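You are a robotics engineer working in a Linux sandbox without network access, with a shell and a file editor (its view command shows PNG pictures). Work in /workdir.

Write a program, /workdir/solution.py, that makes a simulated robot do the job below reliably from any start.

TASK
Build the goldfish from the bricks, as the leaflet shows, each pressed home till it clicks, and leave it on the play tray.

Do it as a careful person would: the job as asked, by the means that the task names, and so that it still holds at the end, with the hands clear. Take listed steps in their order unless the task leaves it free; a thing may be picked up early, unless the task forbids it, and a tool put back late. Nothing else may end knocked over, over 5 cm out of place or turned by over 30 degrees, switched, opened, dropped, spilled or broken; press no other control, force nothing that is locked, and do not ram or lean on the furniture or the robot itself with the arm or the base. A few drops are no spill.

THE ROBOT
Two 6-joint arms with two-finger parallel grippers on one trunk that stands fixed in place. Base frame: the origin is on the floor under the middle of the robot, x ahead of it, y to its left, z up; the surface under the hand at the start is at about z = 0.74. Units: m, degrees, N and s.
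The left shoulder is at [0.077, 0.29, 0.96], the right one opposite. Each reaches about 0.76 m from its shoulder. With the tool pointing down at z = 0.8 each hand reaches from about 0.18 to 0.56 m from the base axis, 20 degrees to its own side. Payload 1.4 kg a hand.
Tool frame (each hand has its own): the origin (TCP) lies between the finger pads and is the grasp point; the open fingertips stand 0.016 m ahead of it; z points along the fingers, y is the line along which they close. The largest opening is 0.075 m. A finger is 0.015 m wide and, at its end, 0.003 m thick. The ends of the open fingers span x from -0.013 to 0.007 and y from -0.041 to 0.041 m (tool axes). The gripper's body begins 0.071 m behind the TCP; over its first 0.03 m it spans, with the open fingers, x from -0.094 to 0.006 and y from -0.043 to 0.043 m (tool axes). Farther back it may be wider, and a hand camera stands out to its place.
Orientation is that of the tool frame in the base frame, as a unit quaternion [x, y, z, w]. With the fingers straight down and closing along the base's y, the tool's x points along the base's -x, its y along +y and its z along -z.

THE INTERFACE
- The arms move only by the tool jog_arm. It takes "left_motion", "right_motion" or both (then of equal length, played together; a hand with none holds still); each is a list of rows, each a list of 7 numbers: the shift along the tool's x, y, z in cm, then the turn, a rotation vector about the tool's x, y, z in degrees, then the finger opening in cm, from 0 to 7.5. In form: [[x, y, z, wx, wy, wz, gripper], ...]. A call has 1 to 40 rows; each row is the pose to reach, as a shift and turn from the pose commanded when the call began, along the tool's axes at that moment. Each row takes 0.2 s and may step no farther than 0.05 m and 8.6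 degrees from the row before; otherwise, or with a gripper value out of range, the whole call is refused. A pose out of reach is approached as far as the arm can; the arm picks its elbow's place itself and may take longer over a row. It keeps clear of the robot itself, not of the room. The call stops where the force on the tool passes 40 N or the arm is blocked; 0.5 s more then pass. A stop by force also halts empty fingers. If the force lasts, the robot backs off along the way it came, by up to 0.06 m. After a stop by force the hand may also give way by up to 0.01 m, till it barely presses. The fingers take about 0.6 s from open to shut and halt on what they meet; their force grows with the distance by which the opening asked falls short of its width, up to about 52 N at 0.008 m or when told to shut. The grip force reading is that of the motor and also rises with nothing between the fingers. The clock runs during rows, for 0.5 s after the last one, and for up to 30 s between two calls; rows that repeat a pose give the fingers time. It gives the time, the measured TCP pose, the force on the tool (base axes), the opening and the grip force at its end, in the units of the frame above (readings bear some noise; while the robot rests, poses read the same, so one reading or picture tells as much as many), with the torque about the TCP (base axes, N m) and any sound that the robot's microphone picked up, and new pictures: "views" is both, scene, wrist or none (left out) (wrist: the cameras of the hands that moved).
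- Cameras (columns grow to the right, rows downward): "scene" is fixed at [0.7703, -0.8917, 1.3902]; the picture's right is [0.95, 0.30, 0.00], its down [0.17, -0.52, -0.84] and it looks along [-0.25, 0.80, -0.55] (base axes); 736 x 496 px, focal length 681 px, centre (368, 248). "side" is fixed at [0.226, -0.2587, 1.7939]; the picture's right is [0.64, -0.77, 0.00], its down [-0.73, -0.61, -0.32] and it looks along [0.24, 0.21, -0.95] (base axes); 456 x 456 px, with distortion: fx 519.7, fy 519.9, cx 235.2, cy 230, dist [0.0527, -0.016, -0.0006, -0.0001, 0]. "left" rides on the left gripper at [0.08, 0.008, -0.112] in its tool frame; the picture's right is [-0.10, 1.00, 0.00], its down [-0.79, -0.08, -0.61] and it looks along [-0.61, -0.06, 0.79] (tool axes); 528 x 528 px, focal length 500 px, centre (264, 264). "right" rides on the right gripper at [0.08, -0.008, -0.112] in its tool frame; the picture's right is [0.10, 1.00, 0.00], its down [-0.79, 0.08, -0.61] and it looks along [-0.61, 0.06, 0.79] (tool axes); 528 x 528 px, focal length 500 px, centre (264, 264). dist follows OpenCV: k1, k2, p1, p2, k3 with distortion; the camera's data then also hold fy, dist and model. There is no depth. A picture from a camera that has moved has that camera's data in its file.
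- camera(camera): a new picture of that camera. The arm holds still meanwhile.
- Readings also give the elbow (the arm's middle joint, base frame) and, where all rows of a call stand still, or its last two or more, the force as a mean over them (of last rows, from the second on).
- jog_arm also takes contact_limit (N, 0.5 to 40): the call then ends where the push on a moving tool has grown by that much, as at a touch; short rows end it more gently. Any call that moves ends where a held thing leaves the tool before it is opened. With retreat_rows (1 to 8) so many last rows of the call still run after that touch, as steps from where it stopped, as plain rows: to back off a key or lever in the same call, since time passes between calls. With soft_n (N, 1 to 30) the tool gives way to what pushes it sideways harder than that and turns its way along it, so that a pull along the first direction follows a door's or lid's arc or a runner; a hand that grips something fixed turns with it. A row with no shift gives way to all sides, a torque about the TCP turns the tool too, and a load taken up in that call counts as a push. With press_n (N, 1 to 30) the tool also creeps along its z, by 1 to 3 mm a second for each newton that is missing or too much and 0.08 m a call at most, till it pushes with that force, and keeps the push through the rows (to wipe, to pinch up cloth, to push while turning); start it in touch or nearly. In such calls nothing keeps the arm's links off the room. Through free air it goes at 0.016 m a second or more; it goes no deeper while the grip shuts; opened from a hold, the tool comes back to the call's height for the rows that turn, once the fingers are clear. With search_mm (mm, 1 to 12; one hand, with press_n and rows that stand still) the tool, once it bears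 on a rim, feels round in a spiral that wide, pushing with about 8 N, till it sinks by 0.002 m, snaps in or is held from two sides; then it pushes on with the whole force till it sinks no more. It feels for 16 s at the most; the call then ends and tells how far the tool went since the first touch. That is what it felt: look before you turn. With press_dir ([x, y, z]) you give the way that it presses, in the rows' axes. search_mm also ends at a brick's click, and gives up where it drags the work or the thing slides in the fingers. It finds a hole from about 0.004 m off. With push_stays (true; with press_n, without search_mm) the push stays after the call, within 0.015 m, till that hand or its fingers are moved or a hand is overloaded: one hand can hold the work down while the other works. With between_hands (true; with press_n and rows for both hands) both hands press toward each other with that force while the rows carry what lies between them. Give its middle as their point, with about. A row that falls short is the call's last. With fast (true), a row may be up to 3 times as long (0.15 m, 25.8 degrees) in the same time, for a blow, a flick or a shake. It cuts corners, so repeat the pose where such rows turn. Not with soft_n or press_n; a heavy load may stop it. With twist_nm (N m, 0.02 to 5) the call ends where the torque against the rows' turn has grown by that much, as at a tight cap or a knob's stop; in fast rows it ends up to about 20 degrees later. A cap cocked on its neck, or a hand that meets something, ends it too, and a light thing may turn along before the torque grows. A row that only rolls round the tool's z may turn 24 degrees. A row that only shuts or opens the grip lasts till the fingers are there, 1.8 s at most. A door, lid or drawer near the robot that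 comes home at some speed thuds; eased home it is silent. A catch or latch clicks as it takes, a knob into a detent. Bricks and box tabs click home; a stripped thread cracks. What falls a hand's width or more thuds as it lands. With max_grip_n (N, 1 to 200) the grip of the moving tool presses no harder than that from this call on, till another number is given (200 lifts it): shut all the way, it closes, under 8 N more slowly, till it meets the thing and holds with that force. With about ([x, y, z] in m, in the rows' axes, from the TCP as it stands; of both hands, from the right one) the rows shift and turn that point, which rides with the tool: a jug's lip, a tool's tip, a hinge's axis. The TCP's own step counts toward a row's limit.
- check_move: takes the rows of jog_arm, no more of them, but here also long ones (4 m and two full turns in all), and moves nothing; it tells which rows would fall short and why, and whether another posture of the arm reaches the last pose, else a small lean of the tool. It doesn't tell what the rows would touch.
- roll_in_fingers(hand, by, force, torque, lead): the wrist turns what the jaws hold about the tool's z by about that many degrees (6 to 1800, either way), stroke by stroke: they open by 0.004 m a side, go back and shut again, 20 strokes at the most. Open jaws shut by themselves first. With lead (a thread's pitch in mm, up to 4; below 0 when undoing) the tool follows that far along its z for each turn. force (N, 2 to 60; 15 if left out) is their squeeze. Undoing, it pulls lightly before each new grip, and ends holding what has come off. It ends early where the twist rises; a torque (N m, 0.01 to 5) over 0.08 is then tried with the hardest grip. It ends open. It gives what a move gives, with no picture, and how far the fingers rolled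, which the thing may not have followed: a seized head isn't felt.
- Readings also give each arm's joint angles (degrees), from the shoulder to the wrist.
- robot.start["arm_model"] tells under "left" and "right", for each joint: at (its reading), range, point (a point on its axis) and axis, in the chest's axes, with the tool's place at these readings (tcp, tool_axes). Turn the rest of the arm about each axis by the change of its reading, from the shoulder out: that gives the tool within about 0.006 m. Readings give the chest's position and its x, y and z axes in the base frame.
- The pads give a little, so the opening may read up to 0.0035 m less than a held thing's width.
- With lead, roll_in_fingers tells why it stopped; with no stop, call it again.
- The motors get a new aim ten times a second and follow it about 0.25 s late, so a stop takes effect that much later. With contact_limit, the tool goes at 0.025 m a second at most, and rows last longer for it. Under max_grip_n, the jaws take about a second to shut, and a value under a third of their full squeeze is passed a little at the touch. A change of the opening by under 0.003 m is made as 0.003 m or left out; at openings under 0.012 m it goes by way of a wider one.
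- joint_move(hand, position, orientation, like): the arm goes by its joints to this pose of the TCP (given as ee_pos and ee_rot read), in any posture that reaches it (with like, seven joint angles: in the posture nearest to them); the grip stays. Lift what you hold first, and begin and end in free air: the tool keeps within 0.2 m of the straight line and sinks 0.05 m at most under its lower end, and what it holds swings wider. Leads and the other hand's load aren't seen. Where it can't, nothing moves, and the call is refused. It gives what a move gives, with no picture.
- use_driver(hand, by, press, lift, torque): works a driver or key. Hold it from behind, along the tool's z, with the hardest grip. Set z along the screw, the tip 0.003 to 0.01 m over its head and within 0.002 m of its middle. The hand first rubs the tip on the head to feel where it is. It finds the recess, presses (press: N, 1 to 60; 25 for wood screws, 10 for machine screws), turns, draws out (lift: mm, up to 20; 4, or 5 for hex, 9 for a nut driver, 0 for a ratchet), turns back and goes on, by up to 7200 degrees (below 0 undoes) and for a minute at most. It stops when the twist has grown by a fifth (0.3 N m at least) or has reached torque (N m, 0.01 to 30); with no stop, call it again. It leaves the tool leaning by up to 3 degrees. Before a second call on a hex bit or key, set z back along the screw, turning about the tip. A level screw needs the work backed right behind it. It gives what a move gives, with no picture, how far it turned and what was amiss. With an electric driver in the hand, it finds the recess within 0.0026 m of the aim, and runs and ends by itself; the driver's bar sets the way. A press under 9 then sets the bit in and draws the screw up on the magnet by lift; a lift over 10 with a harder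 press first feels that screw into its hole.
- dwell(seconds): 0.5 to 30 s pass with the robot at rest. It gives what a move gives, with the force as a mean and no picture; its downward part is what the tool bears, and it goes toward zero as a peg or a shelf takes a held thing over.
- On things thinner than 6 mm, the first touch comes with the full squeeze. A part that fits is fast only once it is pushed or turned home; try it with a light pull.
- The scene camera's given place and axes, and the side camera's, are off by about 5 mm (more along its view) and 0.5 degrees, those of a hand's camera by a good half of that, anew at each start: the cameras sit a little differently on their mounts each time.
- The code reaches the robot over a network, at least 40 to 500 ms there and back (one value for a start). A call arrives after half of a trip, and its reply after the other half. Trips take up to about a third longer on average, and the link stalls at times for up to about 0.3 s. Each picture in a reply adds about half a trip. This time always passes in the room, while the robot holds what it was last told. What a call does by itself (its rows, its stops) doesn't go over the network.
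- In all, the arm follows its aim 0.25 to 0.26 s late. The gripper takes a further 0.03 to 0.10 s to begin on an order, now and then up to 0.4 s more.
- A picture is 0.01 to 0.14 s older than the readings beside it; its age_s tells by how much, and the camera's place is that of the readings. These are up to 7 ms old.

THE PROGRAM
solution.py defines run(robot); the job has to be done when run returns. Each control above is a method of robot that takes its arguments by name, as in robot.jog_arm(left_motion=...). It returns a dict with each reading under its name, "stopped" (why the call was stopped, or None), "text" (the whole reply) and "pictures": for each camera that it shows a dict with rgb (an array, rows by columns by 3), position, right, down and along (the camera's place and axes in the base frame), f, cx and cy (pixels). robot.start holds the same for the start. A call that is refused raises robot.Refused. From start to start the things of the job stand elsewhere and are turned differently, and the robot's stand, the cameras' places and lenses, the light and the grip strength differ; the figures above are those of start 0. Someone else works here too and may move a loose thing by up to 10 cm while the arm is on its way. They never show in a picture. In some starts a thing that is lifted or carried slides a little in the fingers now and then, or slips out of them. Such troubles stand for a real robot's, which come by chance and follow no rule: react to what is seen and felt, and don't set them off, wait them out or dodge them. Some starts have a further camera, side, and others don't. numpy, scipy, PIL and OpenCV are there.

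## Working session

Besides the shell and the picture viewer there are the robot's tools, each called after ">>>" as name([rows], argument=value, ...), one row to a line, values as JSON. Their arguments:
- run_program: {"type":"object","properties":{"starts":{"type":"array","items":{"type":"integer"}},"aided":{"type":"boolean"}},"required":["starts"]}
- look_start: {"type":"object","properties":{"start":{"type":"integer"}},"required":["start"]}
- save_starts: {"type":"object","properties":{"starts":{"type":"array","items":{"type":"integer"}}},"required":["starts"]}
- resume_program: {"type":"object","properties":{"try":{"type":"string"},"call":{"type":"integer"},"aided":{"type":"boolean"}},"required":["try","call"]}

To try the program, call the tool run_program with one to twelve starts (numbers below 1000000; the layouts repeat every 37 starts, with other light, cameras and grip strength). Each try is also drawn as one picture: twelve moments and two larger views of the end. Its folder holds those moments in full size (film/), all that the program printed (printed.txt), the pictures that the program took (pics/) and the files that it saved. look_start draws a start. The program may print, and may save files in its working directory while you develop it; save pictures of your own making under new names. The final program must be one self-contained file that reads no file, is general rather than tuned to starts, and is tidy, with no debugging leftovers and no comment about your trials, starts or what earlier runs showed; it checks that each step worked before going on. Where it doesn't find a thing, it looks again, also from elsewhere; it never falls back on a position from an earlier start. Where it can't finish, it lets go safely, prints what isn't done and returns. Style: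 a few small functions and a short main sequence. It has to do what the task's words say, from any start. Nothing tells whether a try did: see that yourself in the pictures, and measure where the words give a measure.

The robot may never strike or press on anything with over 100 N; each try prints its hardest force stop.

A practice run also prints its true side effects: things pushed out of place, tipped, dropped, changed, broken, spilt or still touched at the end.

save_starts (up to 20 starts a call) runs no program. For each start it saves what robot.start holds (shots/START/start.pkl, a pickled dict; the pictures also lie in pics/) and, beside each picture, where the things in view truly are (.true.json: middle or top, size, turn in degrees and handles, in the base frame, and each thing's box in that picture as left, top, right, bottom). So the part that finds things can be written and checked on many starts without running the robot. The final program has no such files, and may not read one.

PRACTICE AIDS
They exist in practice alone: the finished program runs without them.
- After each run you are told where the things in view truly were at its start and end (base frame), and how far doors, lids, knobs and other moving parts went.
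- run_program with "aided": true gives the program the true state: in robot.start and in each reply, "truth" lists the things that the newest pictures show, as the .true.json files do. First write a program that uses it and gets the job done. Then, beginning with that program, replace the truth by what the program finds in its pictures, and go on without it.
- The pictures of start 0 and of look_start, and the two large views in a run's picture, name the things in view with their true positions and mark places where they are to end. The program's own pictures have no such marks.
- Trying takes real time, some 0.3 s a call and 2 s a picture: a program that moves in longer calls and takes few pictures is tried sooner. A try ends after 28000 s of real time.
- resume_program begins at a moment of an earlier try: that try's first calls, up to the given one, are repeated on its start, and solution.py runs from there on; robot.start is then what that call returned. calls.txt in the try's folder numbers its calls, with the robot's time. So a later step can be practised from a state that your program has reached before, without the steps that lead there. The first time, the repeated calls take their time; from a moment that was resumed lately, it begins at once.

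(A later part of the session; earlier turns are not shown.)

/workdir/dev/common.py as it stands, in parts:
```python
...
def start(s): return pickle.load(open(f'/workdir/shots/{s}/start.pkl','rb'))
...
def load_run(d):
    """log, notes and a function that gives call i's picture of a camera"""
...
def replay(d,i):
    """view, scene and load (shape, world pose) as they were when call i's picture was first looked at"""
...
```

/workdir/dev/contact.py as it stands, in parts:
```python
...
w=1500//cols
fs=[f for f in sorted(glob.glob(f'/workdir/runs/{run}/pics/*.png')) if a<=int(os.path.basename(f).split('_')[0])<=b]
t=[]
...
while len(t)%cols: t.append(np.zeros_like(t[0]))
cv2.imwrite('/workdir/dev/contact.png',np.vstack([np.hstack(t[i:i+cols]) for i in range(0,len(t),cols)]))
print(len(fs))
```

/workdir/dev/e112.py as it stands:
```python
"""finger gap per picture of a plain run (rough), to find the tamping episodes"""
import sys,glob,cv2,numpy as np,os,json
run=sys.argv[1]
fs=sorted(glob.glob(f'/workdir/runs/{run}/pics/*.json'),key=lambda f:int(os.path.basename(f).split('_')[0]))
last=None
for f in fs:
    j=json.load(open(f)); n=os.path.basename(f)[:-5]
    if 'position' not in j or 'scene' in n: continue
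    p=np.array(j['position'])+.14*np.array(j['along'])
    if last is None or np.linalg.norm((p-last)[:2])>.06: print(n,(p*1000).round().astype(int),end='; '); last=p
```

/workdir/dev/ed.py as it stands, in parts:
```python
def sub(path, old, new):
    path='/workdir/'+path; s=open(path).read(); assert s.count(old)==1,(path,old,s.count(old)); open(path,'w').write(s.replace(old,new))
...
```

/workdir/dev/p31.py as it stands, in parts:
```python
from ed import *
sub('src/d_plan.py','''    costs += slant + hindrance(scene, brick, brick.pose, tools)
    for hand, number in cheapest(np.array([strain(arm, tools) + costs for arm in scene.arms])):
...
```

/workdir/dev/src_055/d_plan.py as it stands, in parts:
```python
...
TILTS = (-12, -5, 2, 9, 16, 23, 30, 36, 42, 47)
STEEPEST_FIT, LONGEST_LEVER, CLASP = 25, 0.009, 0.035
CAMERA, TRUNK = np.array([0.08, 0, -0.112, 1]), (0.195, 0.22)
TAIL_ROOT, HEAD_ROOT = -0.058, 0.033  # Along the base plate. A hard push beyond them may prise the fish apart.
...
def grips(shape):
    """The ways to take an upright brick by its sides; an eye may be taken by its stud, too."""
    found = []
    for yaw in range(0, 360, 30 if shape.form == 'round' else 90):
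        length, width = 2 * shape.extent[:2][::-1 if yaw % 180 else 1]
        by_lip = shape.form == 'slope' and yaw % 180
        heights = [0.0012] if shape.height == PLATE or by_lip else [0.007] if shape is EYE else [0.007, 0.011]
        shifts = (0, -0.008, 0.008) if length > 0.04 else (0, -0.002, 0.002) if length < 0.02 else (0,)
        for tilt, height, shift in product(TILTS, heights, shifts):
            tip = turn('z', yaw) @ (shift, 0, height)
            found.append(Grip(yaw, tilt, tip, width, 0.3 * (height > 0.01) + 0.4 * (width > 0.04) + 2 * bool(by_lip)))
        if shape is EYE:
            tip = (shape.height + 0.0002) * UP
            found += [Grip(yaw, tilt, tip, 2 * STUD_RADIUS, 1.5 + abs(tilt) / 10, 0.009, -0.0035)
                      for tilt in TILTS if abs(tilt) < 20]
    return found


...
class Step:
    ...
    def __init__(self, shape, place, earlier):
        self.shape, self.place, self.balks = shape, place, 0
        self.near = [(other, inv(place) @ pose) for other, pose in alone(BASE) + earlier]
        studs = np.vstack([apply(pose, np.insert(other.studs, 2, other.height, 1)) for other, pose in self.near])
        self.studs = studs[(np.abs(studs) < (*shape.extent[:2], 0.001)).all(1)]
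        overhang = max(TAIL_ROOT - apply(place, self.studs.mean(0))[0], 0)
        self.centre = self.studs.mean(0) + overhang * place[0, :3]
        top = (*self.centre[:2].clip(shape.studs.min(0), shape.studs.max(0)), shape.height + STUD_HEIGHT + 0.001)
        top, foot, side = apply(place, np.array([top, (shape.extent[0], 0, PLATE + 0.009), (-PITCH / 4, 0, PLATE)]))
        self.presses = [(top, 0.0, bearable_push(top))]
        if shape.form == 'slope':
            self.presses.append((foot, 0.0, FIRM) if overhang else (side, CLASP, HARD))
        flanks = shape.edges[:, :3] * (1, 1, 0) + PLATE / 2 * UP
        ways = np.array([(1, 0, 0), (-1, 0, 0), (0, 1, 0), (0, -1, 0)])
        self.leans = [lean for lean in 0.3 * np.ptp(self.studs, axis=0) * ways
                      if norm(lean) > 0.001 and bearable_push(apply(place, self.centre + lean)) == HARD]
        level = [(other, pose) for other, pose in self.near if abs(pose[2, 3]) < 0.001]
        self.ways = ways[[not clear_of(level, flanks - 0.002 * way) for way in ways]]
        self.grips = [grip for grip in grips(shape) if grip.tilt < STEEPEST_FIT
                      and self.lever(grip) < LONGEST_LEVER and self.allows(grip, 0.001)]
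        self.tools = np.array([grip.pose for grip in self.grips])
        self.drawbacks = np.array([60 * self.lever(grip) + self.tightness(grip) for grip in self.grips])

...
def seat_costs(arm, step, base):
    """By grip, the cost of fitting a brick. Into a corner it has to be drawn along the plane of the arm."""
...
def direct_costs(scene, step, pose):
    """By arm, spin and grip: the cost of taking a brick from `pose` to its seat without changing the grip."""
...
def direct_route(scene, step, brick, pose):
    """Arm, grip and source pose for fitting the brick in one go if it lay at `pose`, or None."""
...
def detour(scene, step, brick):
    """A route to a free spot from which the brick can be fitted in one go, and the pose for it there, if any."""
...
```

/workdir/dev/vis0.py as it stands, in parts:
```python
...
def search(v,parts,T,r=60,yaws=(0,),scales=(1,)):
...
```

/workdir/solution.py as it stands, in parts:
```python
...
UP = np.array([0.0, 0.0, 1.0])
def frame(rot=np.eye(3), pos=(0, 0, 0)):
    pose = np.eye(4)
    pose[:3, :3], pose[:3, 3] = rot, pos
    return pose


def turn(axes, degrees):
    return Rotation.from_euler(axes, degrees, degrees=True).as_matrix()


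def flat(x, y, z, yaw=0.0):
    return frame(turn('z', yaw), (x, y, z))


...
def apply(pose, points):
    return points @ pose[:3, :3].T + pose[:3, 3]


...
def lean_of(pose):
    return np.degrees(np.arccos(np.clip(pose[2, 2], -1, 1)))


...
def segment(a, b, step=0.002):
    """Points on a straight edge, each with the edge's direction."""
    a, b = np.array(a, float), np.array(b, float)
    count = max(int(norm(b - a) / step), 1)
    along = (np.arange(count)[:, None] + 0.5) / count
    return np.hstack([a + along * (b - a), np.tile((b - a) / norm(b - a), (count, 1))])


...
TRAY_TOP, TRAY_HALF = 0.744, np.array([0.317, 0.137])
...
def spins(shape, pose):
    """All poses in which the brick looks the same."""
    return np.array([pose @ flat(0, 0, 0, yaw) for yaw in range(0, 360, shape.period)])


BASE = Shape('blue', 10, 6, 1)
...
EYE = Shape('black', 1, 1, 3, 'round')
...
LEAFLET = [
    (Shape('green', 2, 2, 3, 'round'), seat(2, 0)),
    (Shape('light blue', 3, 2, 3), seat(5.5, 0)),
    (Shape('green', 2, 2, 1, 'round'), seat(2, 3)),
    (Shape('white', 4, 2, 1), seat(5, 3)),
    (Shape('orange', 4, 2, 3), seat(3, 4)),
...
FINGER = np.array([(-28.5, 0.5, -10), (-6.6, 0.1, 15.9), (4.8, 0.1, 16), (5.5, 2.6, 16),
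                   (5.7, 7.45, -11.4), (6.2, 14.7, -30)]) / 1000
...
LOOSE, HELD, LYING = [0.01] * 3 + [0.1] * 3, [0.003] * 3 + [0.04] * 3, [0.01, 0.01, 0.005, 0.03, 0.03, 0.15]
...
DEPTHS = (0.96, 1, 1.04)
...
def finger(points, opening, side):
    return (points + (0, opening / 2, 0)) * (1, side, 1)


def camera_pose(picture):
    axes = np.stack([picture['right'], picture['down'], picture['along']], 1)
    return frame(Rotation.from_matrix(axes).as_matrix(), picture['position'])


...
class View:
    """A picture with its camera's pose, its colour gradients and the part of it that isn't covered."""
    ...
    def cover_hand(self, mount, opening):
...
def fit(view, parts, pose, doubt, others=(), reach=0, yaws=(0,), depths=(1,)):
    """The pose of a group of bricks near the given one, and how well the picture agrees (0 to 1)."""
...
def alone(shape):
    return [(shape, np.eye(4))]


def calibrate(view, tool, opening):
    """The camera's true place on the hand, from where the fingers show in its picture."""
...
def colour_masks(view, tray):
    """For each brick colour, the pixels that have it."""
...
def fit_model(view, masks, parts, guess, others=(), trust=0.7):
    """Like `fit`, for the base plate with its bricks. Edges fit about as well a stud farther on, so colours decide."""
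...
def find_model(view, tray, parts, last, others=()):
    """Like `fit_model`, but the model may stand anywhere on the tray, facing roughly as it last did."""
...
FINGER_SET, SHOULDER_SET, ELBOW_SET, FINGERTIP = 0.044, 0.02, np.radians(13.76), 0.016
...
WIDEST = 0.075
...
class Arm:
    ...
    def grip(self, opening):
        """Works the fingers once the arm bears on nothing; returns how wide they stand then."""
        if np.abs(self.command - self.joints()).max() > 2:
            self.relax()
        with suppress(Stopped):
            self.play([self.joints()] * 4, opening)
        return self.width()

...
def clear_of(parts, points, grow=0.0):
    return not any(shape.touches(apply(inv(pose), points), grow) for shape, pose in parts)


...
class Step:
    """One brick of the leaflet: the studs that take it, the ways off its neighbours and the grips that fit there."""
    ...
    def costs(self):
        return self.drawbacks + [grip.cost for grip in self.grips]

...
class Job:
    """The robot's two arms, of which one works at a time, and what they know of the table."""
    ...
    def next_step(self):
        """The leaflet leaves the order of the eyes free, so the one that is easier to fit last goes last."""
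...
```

```bash
cd /workdir && cat > dev/pick.py <<'E'
import sys,glob,cv2,numpy as np,os
run=sys.argv[1]; ns=[int(x) for x in sys.argv[2].split(',')]; cols=int(sys.argv[3]); w=1500//cols
allf={int(os.path.basename(f).split('_')[0]):f for f in glob.glob(f'/workdir/runs/{run}/pics/*.png')}
t=[]
for n in ns:
    k=min(allf,key=lambda x:abs(x-n)); im=cv2.imread(allf[k])
    if im.shape[0]==528: im=im[40:340,84:444]
    im=np.uint8(255*(cv2.resize(im,(w,int(w*300/360)),interpolation=cv2.INTER_AREA)/255)**.7)
    t.append(cv2.putText(im,os.path.basename(allf[k])[:6],(3,14),0,.5,(255,255,255),1))
while len(t)%cols: t.append(np.zeros_like(t[0]))
cv2.imwrite('/workdir/dev/contact.png',np.vstack([np.hstack(t[i:i+cols]) for i in range(0,len(t),cols)]))
E
python dev/pick.py 055_start831 380,382,392,398,405,420,450,478,500,520,560,590,620,660,672,674,695,705,711,712,722,730,735,740 6
```

```text
(no output)
```

View /workdir/dev/contact.png

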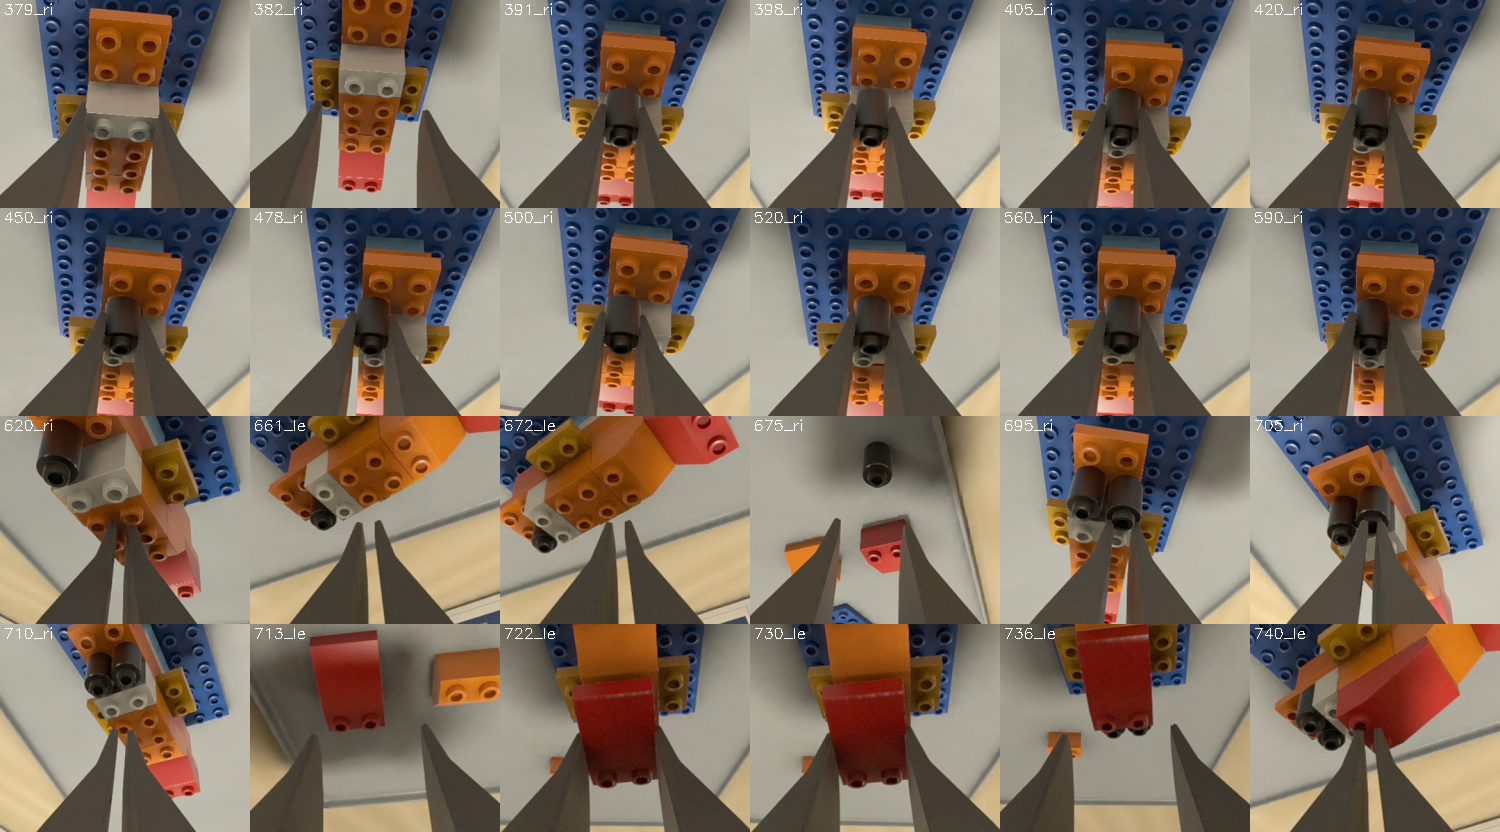

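```bash
cd /workdir/dev && cat > e113.py <<'E'
"""offline refit of a plain run's seating: run hand first last built(count) x y yaw"""
from common import *
from solution import *
run,hand,a,b,count=sys.argv[1],sys.argv[2],*map(int,sys.argv[3:6]); bx,by,byaw=map(float,sys.argv[6:9])
D=f'/workdir/runs/{run}/pics/'
def pic(n):
    f=D+f'{n:03d}_{hand}'
    if not os.path.exists(f+'.json'): return None
    p=json.load(open(f+'.json')); p['rgb']=cv2.imread(f+'.png')[...,::-1]; return p
s0=start(0); NOM=inv(frame(Rotation.from_quat(s0[hand+'_ee_rot']).as_matrix(),s0[hand+'_ee_pos']))@camera_pose(s0['pictures'][hand])
def tool(p): return camera_pose(p)@inv(NOM)
mount=max((calibrate(View(p),tool(p),WIDEST) for p in (pic(0),pic(2) or pic(5))),key=merit_of); print('mount',mount[1]); mount=mount[0]
built=alone(BASE)+LEAFLET[:count]; shape=LEAFLET[count][0]; base=flat(bx,by,TRAY_TOP,byaw); tray=flat(.5,.05,TRAY_TOP,-90); load=None; width=float(sys.argv[9])
for n in range(a,b+1):
    p=pic(n)
    if not p: continue
    T=tool(p); v=View(p,T@mount); v.cover_hand(mount,width); held=[(shape,T@load)] if load is not None else []
    if load is None: base,m=max((find_model(v,tray,built,s) for s in spins(BASE,base)),key=merit_of)
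    else: base,m=fit_model(v,colour_masks(v,tray),built,base,held)
    others=[(s,base@q) for s,q in built[1:]]
    seats=[base@q for s,q in LEAFLET[count:count+2] if s is shape]; st=min(seats,key=lambda s:norm((s-T)[:2,3]+FINGERTIP*-T[:2,2]))
    if load is None:
        g=frame(st[:3,:3],apply(T,FINGERTIP*UP)-.009*UP); q,mm=fit(v,alone(shape),g,LOOSE,others,35,depths=DEPTHS)
    else: q,mm=fit(v,alone(shape),T@load,HELD,others,12)
    load=inv(T)@q; rel=inv(st)@q; tb=inv(q)@T
    near=[(s,inv(base)@pp) for s,pp in others]
    cl=next((g for g in np.arange(-2,6,.25) if not clear_of(near,apply(inv(base)@T,np.vstack([segment(x,y,.0005)[:,:3] for sd in (1,-1) for dy in (0,.002) for x,y in zip(finger(FINGER,width+2*dy,sd),finger(FINGER,width+2*dy,sd)[1:])])),g/1000)),9)
    print(n,(rel[:3,3]*1e3).round(1),'lean',round(lean_of(rel),1),'tip',(apply(tb,FINGERTIP*UP)[2]*1e3).round(1),'tilt',round(np.degrees(np.arccos(-tb[2,2]))),'clear',cl,'m',round(m,2),round(mm,2))
E
python e113.py 055_start831 right 390 440 13 .502 .049 -98 0.0145
```

```text
mount 0.8684644468436126
390 [ 4.6 -3.1 17.1] lean 3.2 tip 8.6 tilt 23 clear 9 m 0.47 0.57
391 [ 6.6 -3.8 13.9] lean 3.0 tip 7.2 tilt 23 clear 9 m 0.63 0.61
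393 [ 5.7 -1.7 14.5] lean 2.1 tip 7.1 tilt 24 clear 5.25 m 0.62 0.59
394 [ 5.1 -2.6 14.5] lean 2.3 tip 7.5 tilt 24 clear 5.5 m 0.64 0.59
395 [ 5.  -3.   4.6] lean 3.1 tip 7.5 tilt 23 clear 3.0 m 0.65 0.6
396 [ 8.7 -5.4  5.9] lean 2.7 tip 7.1 tilt 23 clear 5.5 m 0.64 0.6
397 [ 7.6 -4.5 12.8] lean 2.5 tip 7.2 tilt 23 clear 9 m 0.63 0.58
398 [ 4.2 -3.3 16.5] lean 3.4 tip 7.5 tilt 23 clear 9 m 0.62 0.58
399 [ 2.4 -3.2 15.7] lean 3.0 tip 8.4 tilt 23 clear 9 m 0.63 0.57
400 [ 3.9 -2.1  4.9] lean 2.8 tip 7.0 tilt 23 clear 1.75 m 0.63 0.61
401 [ 4.2 -2.   5.1] lean 2.6 tip 6.8 tilt 23 clear 1.5 m 0.63 0.63
402 [ 2.3 -1.   4.8] lean 2.6 tip 7.2 tilt 23 clear 0.5 m 0.63 0.62
403 [ 2.6 -1.   5. ] lean 2.5 tip 7.0 tilt 23 clear 0.5 m 0.63 0.62
404 [ 2.6 -0.9  4.9] lean 2.3 tip 7.1 tilt 23 clear 0.5 m 0.63 0.6
405 [ 2.7 -0.9  5. ] lean 2.3 tip 7.1 tilt 23 clear 0.5 m 0.63 0.59
406 [1.6 0.2 4.2] lean 3.0 tip 7.7 tilt 23 clear 0.5 m 0.63 0.64
407 [ 3.1 -1.3  8.4] lean 3.1 tip 7.8 tilt 23 clear 2.5 m 0.62 0.64
408 [10.6 -1.8  7.7] lean 1.2 tip 7.1 tilt 23 clear 9 m 0.63 0.58
409 [ 2.5 -2.4  8.4] lean 4.0 tip 7.2 tilt 22 clear 1.75 m 0.63 0.59
410 [ 2.2 -2.2  4.1] lean 3.2 tip 7.7 tilt 23 clear 1.25 m 0.63 0.61
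411 [ 1.8 -2.2  4.1] lean 3.1 tip 7.9 tilt 23 clear 1.0 m 0.63 0.57
412 [ 1.5 -1.5  4.1] lean 2.7 tip 7.8 tilt 23 clear 0.5 m 0.64 0.58
413 [ 1.5 -1.4  4.2] lean 2.7 tip 7.8 tilt 23 clear 0.5 m 0.63 0.55
415 [ 1.5 -1.3  4.2] lean 2.7 tip 7.8 tilt 23 clear 0.5 m 0.63 0.57
416 [ 1.6 -1.3  4.4] lean 2.9 tip 7.7 tilt 23 clear 0.5 m 0.62 0.58
417 [ 1.7 -1.1  4.5] lean 3.0 tip 7.5 tilt 23 clear 0.5 m 0.62 0.58
418 [ 4.1 -3.2  7. ] lean 3.0 tip 7.3 tilt 22 clear 2.5 m 0.63 0.57
419 [10.4 -2.7  7.5] lean 1.2 tip 7.0 tilt 24 clear 9 m 0.64 0.57
420 [ 3.4 -2.8  7.5] lean 3.2 tip 7.5 tilt 23 clear 2.5 m 0.63 0.57
421 [ 2.3 -2.7  7.9] lean 4.0 tip 7.3 tilt 22 clear 1.75 m 0.63 0.6
422 [ 2.7 -2.9  4.6] lean 3.4 tip 7.3 tilt 23 clear 1.25 m 0.64 0.57
423 [ 2.4 -2.8  4.4] lean 3.1 tip 7.5 tilt 23 clear 1.0 m 0.63 0.57
424 [ 1.8 -2.4  4.3] lean 3.0 tip 7.6 tilt 23 clear 0.5 m 0.63 0.6
425 [ 1.6 -2.4  4.2] lean 3.1 tip 7.7 tilt 23 clear 0.5 m 0.63 0.6
426 [ 1.5 -2.4  4.3] lean 3.2 tip 7.7 tilt 22 clear 0.5 m 0.62 0.58
427 [ 1.2 -2.1  4.1] lean 2.9 tip 7.9 tilt 23 clear 0.5 m 0.62 0.58
428 [ 1.6 -0.5  4.3] lean 3.1 tip 7.5 tilt 23 clear 0.5 m 0.62 0.61
429 [ 1.7 -0.4  4.5] lean 2.9 tip 7.4 tilt 22 clear 0.5 m 0.62 0.56
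431 [ 5. -3.  8.] lean 2.6 tip 7.1 tilt 22 clear 3.25 m 0.62 0.55
432 [ 7.7 -2.9  8.6] lean 1.7 tip 7.4 tilt 23 clear 5.5 m 0.62 0.56
433 [ 3.7 -2.3 10.3] lean 3.1 tip 6.7 tilt 23 clear 2.5 m 0.62 0.57
434 [ 4.5 -2.4 11.3] lean 3.3 tip 6.1 tilt 23 clear 2.25 m 0.62 0.54
435 [ 2.6 -0.7 10.4] lean 4.2 tip 5.9 tilt 22 clear 0.75 m 0.62 0.56
436 [ 3.2 -2.3  9.7] lean 3.3 tip 6.8 tilt 22 clear 2.0 m 0.61 0.54
437 [ 8.1 -3.2  9. ] lean 1.5 tip 6.9 tilt 23 clear 5.25 m 0.63 0.54
439 [ 4.5 -0.3  4.7] lean 2.0 tip 7.1 tilt 23 clear 2.0 m 0.62 0.58
440 [ 4.3 -0.3  4.6] lean 2.0 tip 7.2 tilt 23 clear 2.0 m 0.62 0.57
```

```bash
cd /workdir/dev && cat > e114.py <<'E'
"""exact finger clearance of the planned grips"""
from common import *
from solution import *
def dense(width):
    F=np.array([(-64,0,-38),(-32,0,-14),(-28.5,0,-10),(-6.6,0,15.9),(5.5,0,16),(5.7,0,-11.4),(6.2,0,-30)])/1000
    P=np.vstack([segment(x,y,.0003)[:,:3] for x,y in zip(F,F[1:])]); th=np.interp(-P[:,2],[-0.016,0.0114,0.03,0.056],[0.0026,0.0075,0.0147,0.03])
    return np.vstack([np.c_[P[:,0],sd*(width/2+k*th),P[:,2]] for sd in (1,-1) for k in (0,.5,1)])
for n,part in enumerate(LEAFLET):
    st=Step(*part,LEAFLET[:n]); rows=[]
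    for g,c in zip(st.grips,st.costs()):
        P=apply(g.pose,dense(g.width)); cl=next((x for x in np.arange(-2,4,.25) if not clear_of(st.near,P,x/1000)),9)
        rows.append((round(float(c),1),g.yaw,g.tilt,round(float((turn('z',-g.yaw)@g.tip)[0]*1e3)),round(float(g.tip[2]*1e3)),float(cl),bool(g.midway)))
    tight=[r[:6] for r in sorted(rows) if r[5]<(2 if r[6] else 1)]
    print(n,st.shape.name,len(rows),'best',min(rows)[0],'tight',tight[:14])
    if n==13: print('   all',[r[:6] for r in sorted(rows)][:36])
E
python e114.py
```

```text
0 green 2x2 round brick 144 best 0.3 tight []
1 light blue 2x3 brick 96 best 0.0 tight []
2 green 2x2 round plate 24 best 0.0 tight []
3 white 2x4 plate 24 best 0.0 tight []
4 orange 2x4 brick 96 best 0.0 tight []
5 orange 2x3 brick 44 best 0.0 tight [(3.3, 180, -5, 8, 12, 1.0), (4.0, 180, -12, 0, 8, 1.0)]
6 yellow 2x4 plate 12 best 0.4 tight []
7 orange 2x4 plate 24 best 0.0 tight []
8 orange 2x3 plate 24 best 0.0 tight []
9 orange 2x2 sloped brick 24 best 0.0 tight []
10 orange 2x2 brick 20 best 0.3 tight [(3.3, 180, -5, 0, 12, 1.0)]
11 red 2x2 sloped brick 24 best 0.4 tight []
12 white 1x2 brick 21 best 0.2 tight [(1.4, 90, 16, -2, 13, 1.5), (1.5, 90, 23, -2, 9, 1.75), (3.1, 270, 16, 2, 9, 1.25), (3.7, 90, 23, 0, 13, 1.0), (3.8, 270, 23, 2, 13, 1.5)]
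13 black 1x1 round brick 37 best 0.2 tight [(1.5, 180, 23, -2, 9, 1.75), (1.7, 30, 2, 0, 20, 0.25), (1.7, 330, 2, 0, 20, 0.25), (2.4, 30, 9, 0, 20, 0.5), (2.4, 330, 9, 0, 20, 0.5), (3.1, 0, 16, 2, 9, 1.25)]
   all [(0.2, 0, 2, 2, 7, 3.25), (0.8, 0, 9, 2, 8, 2.5), (1.0, 0, -5, 0, 8, 3.0), (1.1, 0, -5, 2, 8, 3.5), (1.5, 0, -12, 0, 8, 3.0), (1.5, 180, 23, -2, 9, 1.75), (1.6, 0, -12, 2, 8, 3.75), (1.7, 0, 2, 0, 20, 2.75), (1.7, 30, 2, 0, 20, 0.25), (1.7, 90, 2, 0, 20, 1.0), (1.7, 180, 2, 0, 20, 1.5), (1.7, 270, 2, 0, 20, 1.0), (1.7, 330, 2, 0, 20, 0.25), (2.3, 0, -5, 0, 20, 3.0), (2.3, 30, -5, 0, 20, 1.25), (2.3, 90, -5, 0, 20, 1.0), (2.3, 180, -5, 0, 20, 1.0), (2.3, 270, -5, 0, 20, 1.0), (2.3, 330, -5, 0, 20, 1.25), (2.4, 0, 9, 0, 20, 2.5), (2.4, 30, 9, 0, 20, 0.5), (2.4, 90, 9, 0, 20, 1.0), (2.4, 150, 9, 0, 20, 1.25), (2.4, 180, 9, 0, 20, 2.25), (2.4, 210, 9, 0, 20, 1.25), (2.4, 270, 9, 0, 20, 1.0), (2.4, 330, 9, 0, 20, 0.5), (2.7, 0, 2, 0, 7, 2.25), (3.1, 0, 16, 2, 9, 1.25), (3.4, 0, 16, 0, 21, 2.5), (3.4, 150, 16, 0, 21, 2.0), (3.4, 180, 16, 0, 21, 3.5), (3.4, 210, 16, 0, 21, 2.0), (3.5, 0, -12, 0, 21, 3.0), (3.5, 30, -12, 0, 21, 2.25), (3.5, 180, -12, 0, 21, 1.0)]
14 black 1x1 round brick 16 best 1.7 tight []
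15 red 2x3 sloped brick 72 best 0.0 tight []
16 orange 2x2 sloped brick 20 best 0.0 tight [(3.3, 180, -5, 0, 12, 1.0)]
```

```bash
cd /workdir && for f in runs/0[34]*/trace.txt; do n=$(grep -c pop $f); u=$(grep DONE $f | tail -1 | cut -d' ' -f2-5); t=$(grep -c tamped $f); echo "$(dirname $f | cut -c6-) pops $n tamps $t $u"; done | awk '$3>0 || $NF!=0' | tr '\n' ';'; echo; grep -h heard runs/044*/trace.txt | sed 's/^[0-9]* *//; s/[0-9.]\+/N/g' | sort | uniq -c | sort -rn | head; grep -E "heard|STEP|tamped" runs/044_start749/trace.txt | sed 's/  */ /g' | cut -c1-70 | tail -60 | tr '\n' ';'
```

```text
031_start587 pops 2 tamps 3 DONE 17 unclicked 0;031_start589 pops 3 tamps 4 DONE 17 unclicked 0;031_start614 pops 1 tamps 1 DONE 17 unclicked 0;031_start615 pops 4 tamps 15 DONE 17 unclicked 1;031_start616 pops 1 tamps 3 DONE 17 unclicked 0;031_start617 pops 1 tamps 0 DONE 17 unclicked 0;031_start618 pops 2 tamps 3 DONE 17 unclicked 0;031_start619 pops 6 tamps 7 DONE 17 unclicked 0;031_start620 pops 3 tamps 0 DONE 17 unclicked 0;031_start621 pops 1 tamps 2 DONE 17 unclicked 0;031_start622 pops 1 tamps 0 DONE 17 unclicked 0;034_start615 pops 6 tamps 0 ;036_start623 pops 1 tamps 2 DONE 17 unclicked 0;036_start624 pops 1 tamps 2 DONE 17 unclicked 0;036_start627 pops 9 tamps 5 DONE 17 unclicked 0;036_start629 pops 3 tamps 4 DONE 16 unclicked 0;037_start679 pops 1 tamps 1 DONE 17 unclicked 0;037_start686 pops 1 tamps 0 DONE 17 unclicked 0;037_start690 pops 1 tamps 1 DONE 17 unclicked 0;037_start695 pops 2 tamps 2 DONE 17 unclicked 0;037_start697 pops 3 tamps 8 DONE 17 unclicked 0;037_start701 pops 5 tamps 20 DONE 17 unclicked 1;037_start702 pops 7 tamps 19 DONE 17 unclicked 1;037_start723 pops 1 tamps 2 DONE 17 unclicked 0;037_start739 pops 3 tamps 2 DONE 17 unclicked 0;040_start566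 pops 1 tamps 0 ;041_start566 pops 1 tamps 0 ;044_start742 pops 1 tamps 2 DONE 17 unclicked 0;044_start746 pops 4 tamps 5 DONE 17 unclicked 0;044_start749 pops 2 tamps 29 DONE 17 unclicked 1;044_start756 pops 1 tamps 4 DONE 17 unclicked 0;044_start758 pops 2 tamps 2 DONE 17 unclicked 0;044_start759 pops 2 tamps 13 DONE 17 unclicked 0;044_start761 pops 2 tamps 4 DONE 17 unclicked 0;044_start775 pops 3 tamps 4 DONE 17 unclicked 0;044_start776 pops 9 tamps 9 DONE 17 unclicked 0;046_start566 pops 2 tamps 0 ;
    220 heard: click
     20 heard: pop
      4 heard: click, pop
      2 heard: pop, click
      1 heard: click, click
108 heard: click;111 STEP 5 orange 2x4 brick;122 heard: click;125 STEP 6 orange 2x3 brick;140 heard: click;143 STEP 7 yellow 2x4 plate;155 heard: click;158 STEP 8 orange 2x4 plate;183 heard: click;186 STEP 9 orange 2x3 plate;209 heard: click;212 STEP 10 orange 2x2 sloped brick;227 STEP 10 orange 2x2 sloped brick;245 heard: click;248 STEP 11 orange 2x2 brick;264 heard: click;267 STEP 12 red 2x2 sloped brick;283 heard: click;286 STEP 13 white 1x2 brick;297 heard: click;300 heard: pop;304 heard: click;306 tamped [6.5 3. ] 83 tip 22 unclicked 0;306 STEP 14 black 1x1 round brick;325 heard: click;328 STEP 15 black 1x1 round brick;360 heard: click;363 STEP 16 red 2x3 sloped brick;386 heard: pop;391 heard: click;406 tamped [5.5 3. ] 102 tip 22 unclicked 1;416 tamped [4.8 3. ] 84 clasp 22 unclicked 1;426 tamped [3.2 3. ] 65 clasp 22 unclicked 1;435 tamped [2. 3.] 74 tip 22 unclicked 1;443 tamped [7.5 2.5] 83 tip 22 unclicked 1;451 tamped [7.5 3.5] 82 tip 22 unclicked 1;459 tamped [0.5 3. ] 83 tip 14 unclicked 1;470 tamped [5.5 3. ] 102 tip 29 unclicked 1;480 tamped [4.8 3. ] 84 clasp 29 unclicked 1;491 tamped [3.2 3. ] 65 clasp 29 unclicked 1;500 tamped [2. 3.]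 74 tip 22 unclicked 1;508 tamped [7.5 2.5] 83 tip 22 unclicked 1;517 tamped [7.5 3.5] 83 tip 22 unclicked 1;525 tamped [0.5 3. ] 83 tip 14 unclicked 1;525 STEP 17 orange 2x2 sloped brick;541 heard: click;552 tamped [6.5 3. ] 103 tip 22 unclicked 1;562 tamped [6.8 3. ] 85 clasp 22 unclicked 1;571 tamped [5.5 3. ] 103 tip 22 unclicked 1;580 tamped [4.8 3. ] 86 clasp 22 unclicked 1;589 tamped [3.2 3. ] 66 clasp 22 unclicked 1;598 tamped [2. 3.] 75 tip 22 unclicked 1;608 tamped [0.5 3. ] 83 tip 14 unclicked 1;617 tamped [6.5 3. ] 102 tip 29 unclicked 1;627 tamped [6.8 3. ] 84 clasp 29 unclicked 1;636 tamped [5.5 3. ] 102 tip 29 unclicked 1;647 tamped [4.8 3. ] 84 clasp 29 unclicked 1;658 tamped [3.2 3. ] 65 clasp 29 unclicked 1;667 tamped [2. 3.] 74 tip 22 unclicked 1;675 tamped [0.5 3. ] 83 tip 14 unclicked 1;
```

```bash
cd /workdir && for s in 845 839 824; do echo "== $s"; python dev/e112.py 055_start$s | tr ';' '\n' | tail -22 | tr '\n' ';' | sed 's/  */ /g'; echo; done
```

```text
== 845
 305_right [ 499 -125 808]; 310_right [421 42 807]; 329_left [536 69 864]; 343_right [ 559 -253 820]; 348_right [500 -14 875]; 364_right [ 558 -158 807]; 369_right [504 -36 864]; 490_right [386 -60 899]; 491_right [ 335 -186 805]; 495_right [516 -15 848]; 503_right [ 549 -199 816]; 507_right [ 427 -131 900]; 508_right [ 455 -209 948]; 509_right [ 332 -185 812]; 513_right [493 -20 868]; 538_right [ 485 -179 821]; 550_right [476 0 881]; 561_right [385 -79 815]; 565_right [513 21 868]; 576_right [ 440 -115 813]; 582_right [494 -3 890]; 
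== 839
 260_left [455 27 840]; 273_right [ 566 -125 814]; 277_right [456 -25 843]; 294_right [ 437 -192 813]; 299_right [460 19 870]; 314_left [502 191 814]; 318_left [461 -61 870]; 331_left [425 291 817]; 336_left [454 24 873]; 345_left [426 188 810]; 351_left [464 40 866]; 467_left [429 226 819]; 480_left [462 33 877]; 490_left [623 178 806]; 495_left [ 433 -134 797]; 506_right [460 -1 870]; 578_right [459 -65 893]; 586_right [464 17 911]; 650_right [459 -59 892]; 661_left [561 180 811]; 666_left [464 28 878]; 
== 824
 356_left [492 62 862]; 380_right [ 654 -142 820]; 385_right [454 1 800]; 388_right [370 49 900]; 389_right [ 445 -143 802]; 399_right [406 18 805]; 413_left [518 157 869]; 429_right [640 -83 818]; 434_right [407 -14 808]; 446_left [527 177 861]; 462_right [629 -41 817]; 469_right [389 226 806]; 486_left [505 166 876]; 498_right [439 -75 816]; 503_right [390 108 804]; 515_left [506 127 861]; 547_right [500 -74 811]; 551_right [369 47 899]; 552_right [ 372 -156 903]; 555_left [490 -28 810]; 561_left [515 161 878]; 
```

```bash
cd /workdir/dev && python e113.py 055_start845 right 370 400 13 .513 .016 -127 0.0145 | awk 'NR%2==0' ; python e113.py 055_start839 left 352 384 13 .461 .002 88 0.0145 | awk 'NR%2==0'
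```

```text
370 [ 5.2 -3.7 16.3] lean 3.2 tip 9.2 tilt 22 clear 9 m 0.62 0.58
373 [ 3.4 -2.3  4.3] lean 2.7 tip 9.8 tilt 23 clear 2.75 m 0.64 0.63
375 [ 0.8  0.9 11.3] lean 1.9 tip 9.9 tilt 23 clear 4.0 m 0.63 0.63
377 [ 4.7 -3.7  7.5] lean 2.2 tip 9.7 tilt 23 clear 4.0 m 0.64 0.64
379 [ 2.  -2.5  7.8] lean 2.4 tip 9.9 tilt 23 clear 2.5 m 0.64 0.66
381 [ 1.5 -1.9  4.4] lean 2.7 tip 9.6 tilt 23 clear 1.25 m 0.64 0.65
383 [ 0.5 -0.9  4.1] lean 2.5 tip 10.0 tilt 23 clear 0.75 m 0.64 0.66
386 [ 0.5 -0.7  4.2] lean 2.6 tip 10.0 tilt 23 clear 0.75 m 0.63 0.63
388 [2.8 0.2 8.1] lean 1.7 tip 9.4 tilt 22 clear 2.75 m 0.63 0.65
390 [ 1.9 -2.6  7.3] lean 2.5 tip 9.8 tilt 23 clear 2.25 m 0.64 0.68
392 [ 2.7 -2.8  4.5] lean 2.2 tip 10.0 tilt 23 clear 2.5 m 0.64 0.65
394 [ 2.6 -2.4  4.1] lean 2.1 tip 9.9 tilt 23 clear 2.25 m 0.65 0.67
397 [0.7 1.  4.4] lean 1.5 tip 9.7 tilt 23 clear 0.75 m 0.63 0.67
399 [0.7 0.9 4.4] lean 1.5 tip 9.7 tilt 23 clear 0.75 m 0.63 0.64
352 [ 5.6  3.2 15.1] lean 2.6 tip 6.1 tilt 22 clear 9 m 0.6 0.55
354 [ 2.6  2.  14.9] lean 3.1 tip 6.6 tilt 21 clear 5.25 m 0.61 0.6
357 [ 3.8  1.9 15.4] lean 2.2 tip 6.5 tilt 22 clear 5.75 m 0.62 0.59
359 [ 3.5  1.1 10.4] lean 1.6 tip 6.6 tilt 22 clear 4.0 m 0.61 0.57
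361 [1.8 0.4 8.7] lean 2.3 tip 6.7 tilt 22 clear 2.75 m 0.61 0.58
363 [1.5 0.5 4.6] lean 2.8 tip 6.7 tilt 22 clear 1.75 m 0.61 0.62
365 [ 0.6 -0.5  4.2] lean 2.1 tip 7.1 tilt 22 clear 1.5 m 0.61 0.61
368 [ 2.5 -0.1  9.5] lean 2.8 tip 6.1 tilt 22 clear 2.75 m 0.61 0.6
370 [2.4 2.4 7.5] lean 3.0 tip 6.6 tilt 22 clear 3.0 m 0.62 0.63
372 [2.4 2.9 4.7] lean 2.8 tip 6.6 tilt 22 clear 2.25 m 0.62 0.63
374 [ 1.4 -0.2  4.7] lean 1.8 tip 6.7 tilt 22 clear 1.5 m 0.6 0.6
377 [ 0.9 -0.2  4.4] lean 2.0 tip 6.9 tilt 22 clear 1.5 m 0.61 0.61
380 [-0.1 -0.8  3.7] lean 1.7 tip 7.6 tilt 22 clear 1.5 m 0.6 0.59
382 [-0.3 -0.8  3.5] lean 1.1 tip 7.8 tilt 23 clear 1.5 m 0.61 0.59
```

```bash
cd /workdir && cat > dev/e115.py <<'E'
import glob,re,collections,sys
S=collections.defaultdict(list)
for f in sorted(glob.glob('runs/03[1-7]*/trace.txt')+glob.glob('runs/044*/trace.txt')+glob.glob('runs/05[6-9]*/trace.txt')):
    key=None;n=0;step=0;pops=0
    def flush():
        if key and n: S[key].append((n,pops))
    for l in open(f):
        if ' STEP ' in l: flush(); key=None;n=0;pops=0; step=int(l.split()[2])
        elif '  take ' in l:
            flush(); n=0;pops=0; m=re.search(r'yaw (-?\d+) tilt (-?\d+) tip \[(.*?)\]',l); tip=[float(x) for x in m[3].split()]
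            key=(step,int(m[1])%360,int(m[2]),round(tip[2]))
        elif 'attempt aim' in l: n+=1
        elif 'heard' in l: pops+=l.count('pop')
    flush()
for k in sorted(S):
    if k[0] in map(int,sys.argv[1:]): print(k,[a for a,_ in S[k]],'pops',sum(b for _,b in S[k]))
E
python dev/e115.py 13 14 15
```

```text
(13, 90, 16, 13) [1, 1, 1, 1, 2, 2, 1, 1, 1, 1, 1, 1, 2, 1] pops 1
(13, 90, 23, 13) [1, 1, 1, 1, 1, 1, 1, 1, 1, 1] pops 2
(13, 270, -5, 8) [1, 1] pops 0
(13, 270, 2, 7) [1, 1, 1, 1, 1, 1, 1, 1, 1, 1, 1] pops 1
(13, 270, 2, 11) [1] pops 0
(13, 270, 9, 8) [1] pops 0
(13, 270, 9, 12) [6] pops 0
(13, 270, 23, 13) [1, 1] pops 1
(14, 0, -12, 8) [1] pops 0
(14, 0, 2, 7) [1, 1, 2, 2, 1, 1, 2, 1, 1, 1, 1, 2, 1, 1, 1, 1, 1, 1, 1] pops 2
(14, 0, 9, 8) [1, 2, 2] pops 0
(14, 180, 23, 9) [1, 3, 3, 5, 1, 2, 8, 2, 3, 4, 2, 3, 1, 2, 8, 3, 3, 3, 3] pops 16
(14, 330, 2, 20) [1] pops 2
(15, 0, 2, 20) [1, 1, 2, 1] pops 1
(15, 0, 16, 21) [1, 1, 1] pops 2
(15, 90, 2, 20) [1, 1, 1, 1] pops 5
(15, 90, 9, 20) [1, 2, 1, 1, 1, 1, 1] pops 4
(15, 180, 2, 20) [1, 1, 1, 1, 1, 1, 1, 1] pops 0
(15, 180, 16, 21) [1, 1, 1, 1, 1] pops 2
(15, 270, 2, 20) [1, 1, 1, 1, 1, 1, 1, 1] pops 5
(15, 270, 9, 20) [1, 1, 1, 3] pops 5
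```

```bash
cd /workdir && sed -i 's/if k\[0\] in map(int,sys.argv\[1:\]): print(k,\[a for a,_ in S\[k\]\],/if k[0] in map(int,sys.argv[1:]) and (len(S[k])>4 or sum(b for _,b in S[k]) or max(S[k])[0]>3): print(k,len(S[k]),round(sum(a for a,_ in S[k])\/len(S[k]),1),max(S[k])[0],/' dev/e115.py; python dev/e115.py 1 2 3 4 5 6 7 8 9 10 11 12 16 17 | sed 's/pops /p/' | tr '\n' ';'
```

```text
(1, 60, -5, 8) 3 1.0 1 p2;(1, 300, -5, 8) 5 1.0 1 p1;(1, 300, 9, 12) 8 1.0 1 p1;(2, 0, 2, 7) 12 1.0 1 p0;(2, 180, 2, 7) 5 1.2 2 p0;(2, 180, 9, 8) 7 1.1 2 p0;(2, 180, 16, 9) 8 1.1 2 p0;(3, 0, 2, 1) 9 1.0 1 p0;(3, 90, 9, 2) 5 1.0 1 p0;(3, 90, 16, 3) 3 1.0 1 p1;(3, 270, 2, 1) 7 1.0 1 p0;(4, 0, 2, 1) 9 1.2 2 p0;(4, 180, 2, 1) 7 1.1 2 p0;(4, 180, 9, 2) 7 1.6 3 p0;(4, 180, 16, 3) 8 1.5 3 p0;(4, 180, 23, 4) 10 1.3 2 p0;(5, 0, 2, 7) 8 1.0 1 p0;(5, 180, 9, 8) 5 1.0 1 p0;(5, 180, 16, 9) 7 1.1 2 p0;(5, 270, 23, 13) 10 1.0 1 p1;(6, 0, -5, 8) 1 1.0 1 p1;(6, 0, 2, 7) 10 1.3 3 p0;(6, 0, 9, 8) 6 1.2 2 p1;(6, 0, 16, 9) 9 1.0 1 p3;(6, 180, 9, 8) 6 1.2 2 p0;(6, 180, 16, 9) 5 1.0 1 p1;(7, 90, 23, 4) 6 1.3 3 p0;(7, 270, 2, 1) 8 1.0 1 p0;(7, 270, 9, 2) 7 1.0 1 p0;(7, 270, 16, 3) 10 1.1 2 p0;(8, 0, 2, 1) 10 1.1 2 p0;(8, 0, 9, 2) 5 1.0 1 p0;(8, 180, 9, 2) 5 1.0 1 p0;(8, 180, 16, 3) 9 1.0 1 p0;(8, 180, 23, 4) 6 1.0 1 p0;(9, 0, 2, 1) 7 1.0 1 p0;(9, 180, 2, 1) 14 1.1 3 p0;(9, 180, 9, 2) 6 1.2 2 p0;(9, 180, 16, 3) 4 1.0 1 p1;(10, 0, -5, 8) 1 2.0 2 p1;(10, 180, 2, 7) 14 1.0 1 p1;(10, 180, 9, 8) 9 1.0 1 p2;(10, 180, 16, 9) 4 1.2 2 p2;(10, 180, 23, 9) 7 1.0 1 p0;(11, 0, 2, 11) 9 1.0 1 p0;(11, 0, 16, 13) 12 1.0 1 p0;(11, 180, 23, 13) 7 1.4 3 p0;(12, 0, -5, 8) 3 1.0 1 p2;(12, 0, 2, 7) 9 1.2 2 p0;(12, 0, 16, 9) 4 1.0 1 p2;(12, 0, 23, 9) 6 1.7 2 p1;(12, 180, -5, 8) 2 1.0 1 p1;(12, 180, 23, 9) 9 1.0 1 p0;(16, 0, 9, 8) 6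 1.0 1 p0;(16, 0, 16, 9) 5 1.4 3 p0;(16, 180, 2, 7) 14 1.2 3 p1;(16, 180, 23, 9) 4 1.8 4 p0;(17, 0, -12, 8) 1 2.0 2 p2;(17, 0, 2, 7) 9 1.8 3 p0;(17, 180, 9, 8) 9 1.0 1 p3;(17, 180, 16, 9) 10 2.0 7 p12;
```

```bash
cd /workdir/dev && cat > p32.py <<'E'
from ed import *
sub('src/d_plan.py','''STEEPEST_FIT, LONGEST_LEVER, CLASP = 25, 0.009, 0.035
''','''STEEPEST_FIT, STEEPEST_EYE_FIT, LONGEST_LEVER, CLASP = 25, 20, 0.009, 0.035
''')
sub('src/d_plan.py','''if grip.tilt < STEEPEST_FIT
''','''if grip.tilt < (STEEPEST_EYE_FIT if shape is EYE else STEEPEST_FIT)
''')
E
python p32.py; cd .. && ./build.sh && awk 'length>120{print FILENAME": "FNR}' solution.py; python dev/lint.py | grep -v "unused local"; cd dev && cat > e116.py <<'E'
"""plans for the first eye in the logged scenes"""
from common import *
from solution import *
out=[]
for d in sorted(glob.glob('/workdir/runs/044_*')+glob.glob('/workdir/runs/037_*')):
    R=load_run(os.path.basename(d)); ns=[n for n in R[1] if n[1]=='step' and len(n[2]['built'])==13]
    if not ns: continue
    j=[m for m in R[1] if m[1]=='view' and m[0]>ns[0][0]][0][0]
    v,sc,a=replay(R,j); job=Job.__new__(Job); job.arms,job.scene=sc.arms,sc
    job.steps=[None]*13+[Step(*p,LEAFLET[:k]) for k,p in enumerate(LEAFLET) if k>=13]
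    st=job.next_step(); b=min([b for b in sc.loose if b.shape is EYE],key=lambda b:direct_costs(sc,st,b.pose).min())
    r=direct_route(sc,st,b,b.pose); how='direct'
    if not r: f,stop=detour(sc,st,b); r=f and direct_route(sc,st,b,stop); how='detour'
    out.append(f"{d[-3:]} {min(seat_costs(x,st,sc.base).min() for x in sc.arms):.1f} {how} "+(f"{r[1].yaw},{r[1].tilt},{'stud' if r[1].by_stud else 'side'}" if r else 'NONE'))
print('; '.join(out))
E
python e116.py
```

```text
unused attrs {'__init__'}
unknown attrs {'joint_move', 'start', 'jog_arm', 'default_rng', 'Refused', 'reduceat', 'uniform', 'camera'}
666 0.2 direct 0,2,side; 671 0.2 detour 0,2,side; 677 0.2 detour 0,2,side; 679 2.5 direct 330,2,stud; 686 0.9 direct 0,2,side; 690 0.2 direct 0,2,side; 695 1.7 direct 180,2,stud; 697 1.8 detour 0,2,side; 701 1.8 direct 330,2,stud; 702 3.5 direct 210,16,stud; 723 0.5 direct 0,2,side; 739 3.7 detour 0,16,side; 742 1.7 detour 0,2,side; 743 0.2 direct 0,2,side; 744 1.7 direct 330,2,stud; 746 1.6 direct 0,-12,side; 749 1.1 direct 0,9,side; 750 0.2 detour 0,2,side; 756 0.9 direct 0,9,side; 758 1.7 detour 180,2,stud; 759 0.8 detour 0,2,side; 761 0.2 direct 0,2,side; 775 1.7 direct 330,2,stud; 776 3.5 direct 210,16,stud
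```

```bash
cd /workdir/dev && cat > p33.py <<'E'
from ed import *
sub('src/d_plan.py','''        if shape is EYE:
            tip = (shape.height''','''        if shape is EYE and yaw % 90 == 0:
            tip = (shape.height''')
E
python p33.py; cd .. && ./build.sh && cd dev && python e116.py; python e114.py | sed -n '14p;16p'; diff solution.py solution_055.py
```

```text
666 0.2 direct 0,2,side; 671 0.2 detour 0,2,side; 677 0.2 detour 0,2,side; 679 3.5 direct 180,16,stud; 686 0.9 direct 0,2,side; 690 0.2 direct 0,2,side; 695 1.7 direct 180,2,stud; 697 1.8 detour 0,2,side; 701 2.5 direct 180,2,stud; 702 4.6 direct 180,16,stud; 723 0.5 direct 0,2,side; 739 3.7 detour 0,16,side; 742 1.7 detour 0,2,side; 743 0.2 direct 0,2,side; 744 1.7 direct 180,2,stud; 746 1.6 direct 0,-12,side; 749 1.1 direct 0,9,side; 750 0.2 detour 0,2,side; 756 0.9 direct 0,9,side; 758 1.7 detour 180,2,stud; 759 0.8 detour 0,2,side; 761 0.2 direct 0,2,side; 775 2.5 direct 270,9,stud; 776 4.4 direct 180,16,stud
13 black 1x1 round brick 24 best 0.2 tight [(3.1, 0, 16, 2, 9, 1.25)]
14 black 1x1 round brick 16 best 1.7 tight []
849c849
< STEEPEST_FIT, STEEPEST_EYE_FIT, LONGEST_LEVER, CLASP = 25, 20, 0.009, 0.035
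---
> STEEPEST_FIT, LONGEST_LEVER, CLASP = 25, 0.009, 0.035
924c924
<         if shape is EYE and yaw % 90 == 0:
---
>         if shape is EYE:
978c978
<         self.grips = [grip for grip in grips(shape) if grip.tilt < (STEEPEST_EYE_FIT if shape is EYE else STEEPEST_FIT)
---
>         self.grips = [grip for grip in grips(shape) if grip.tilt < STEEPEST_FIT
```

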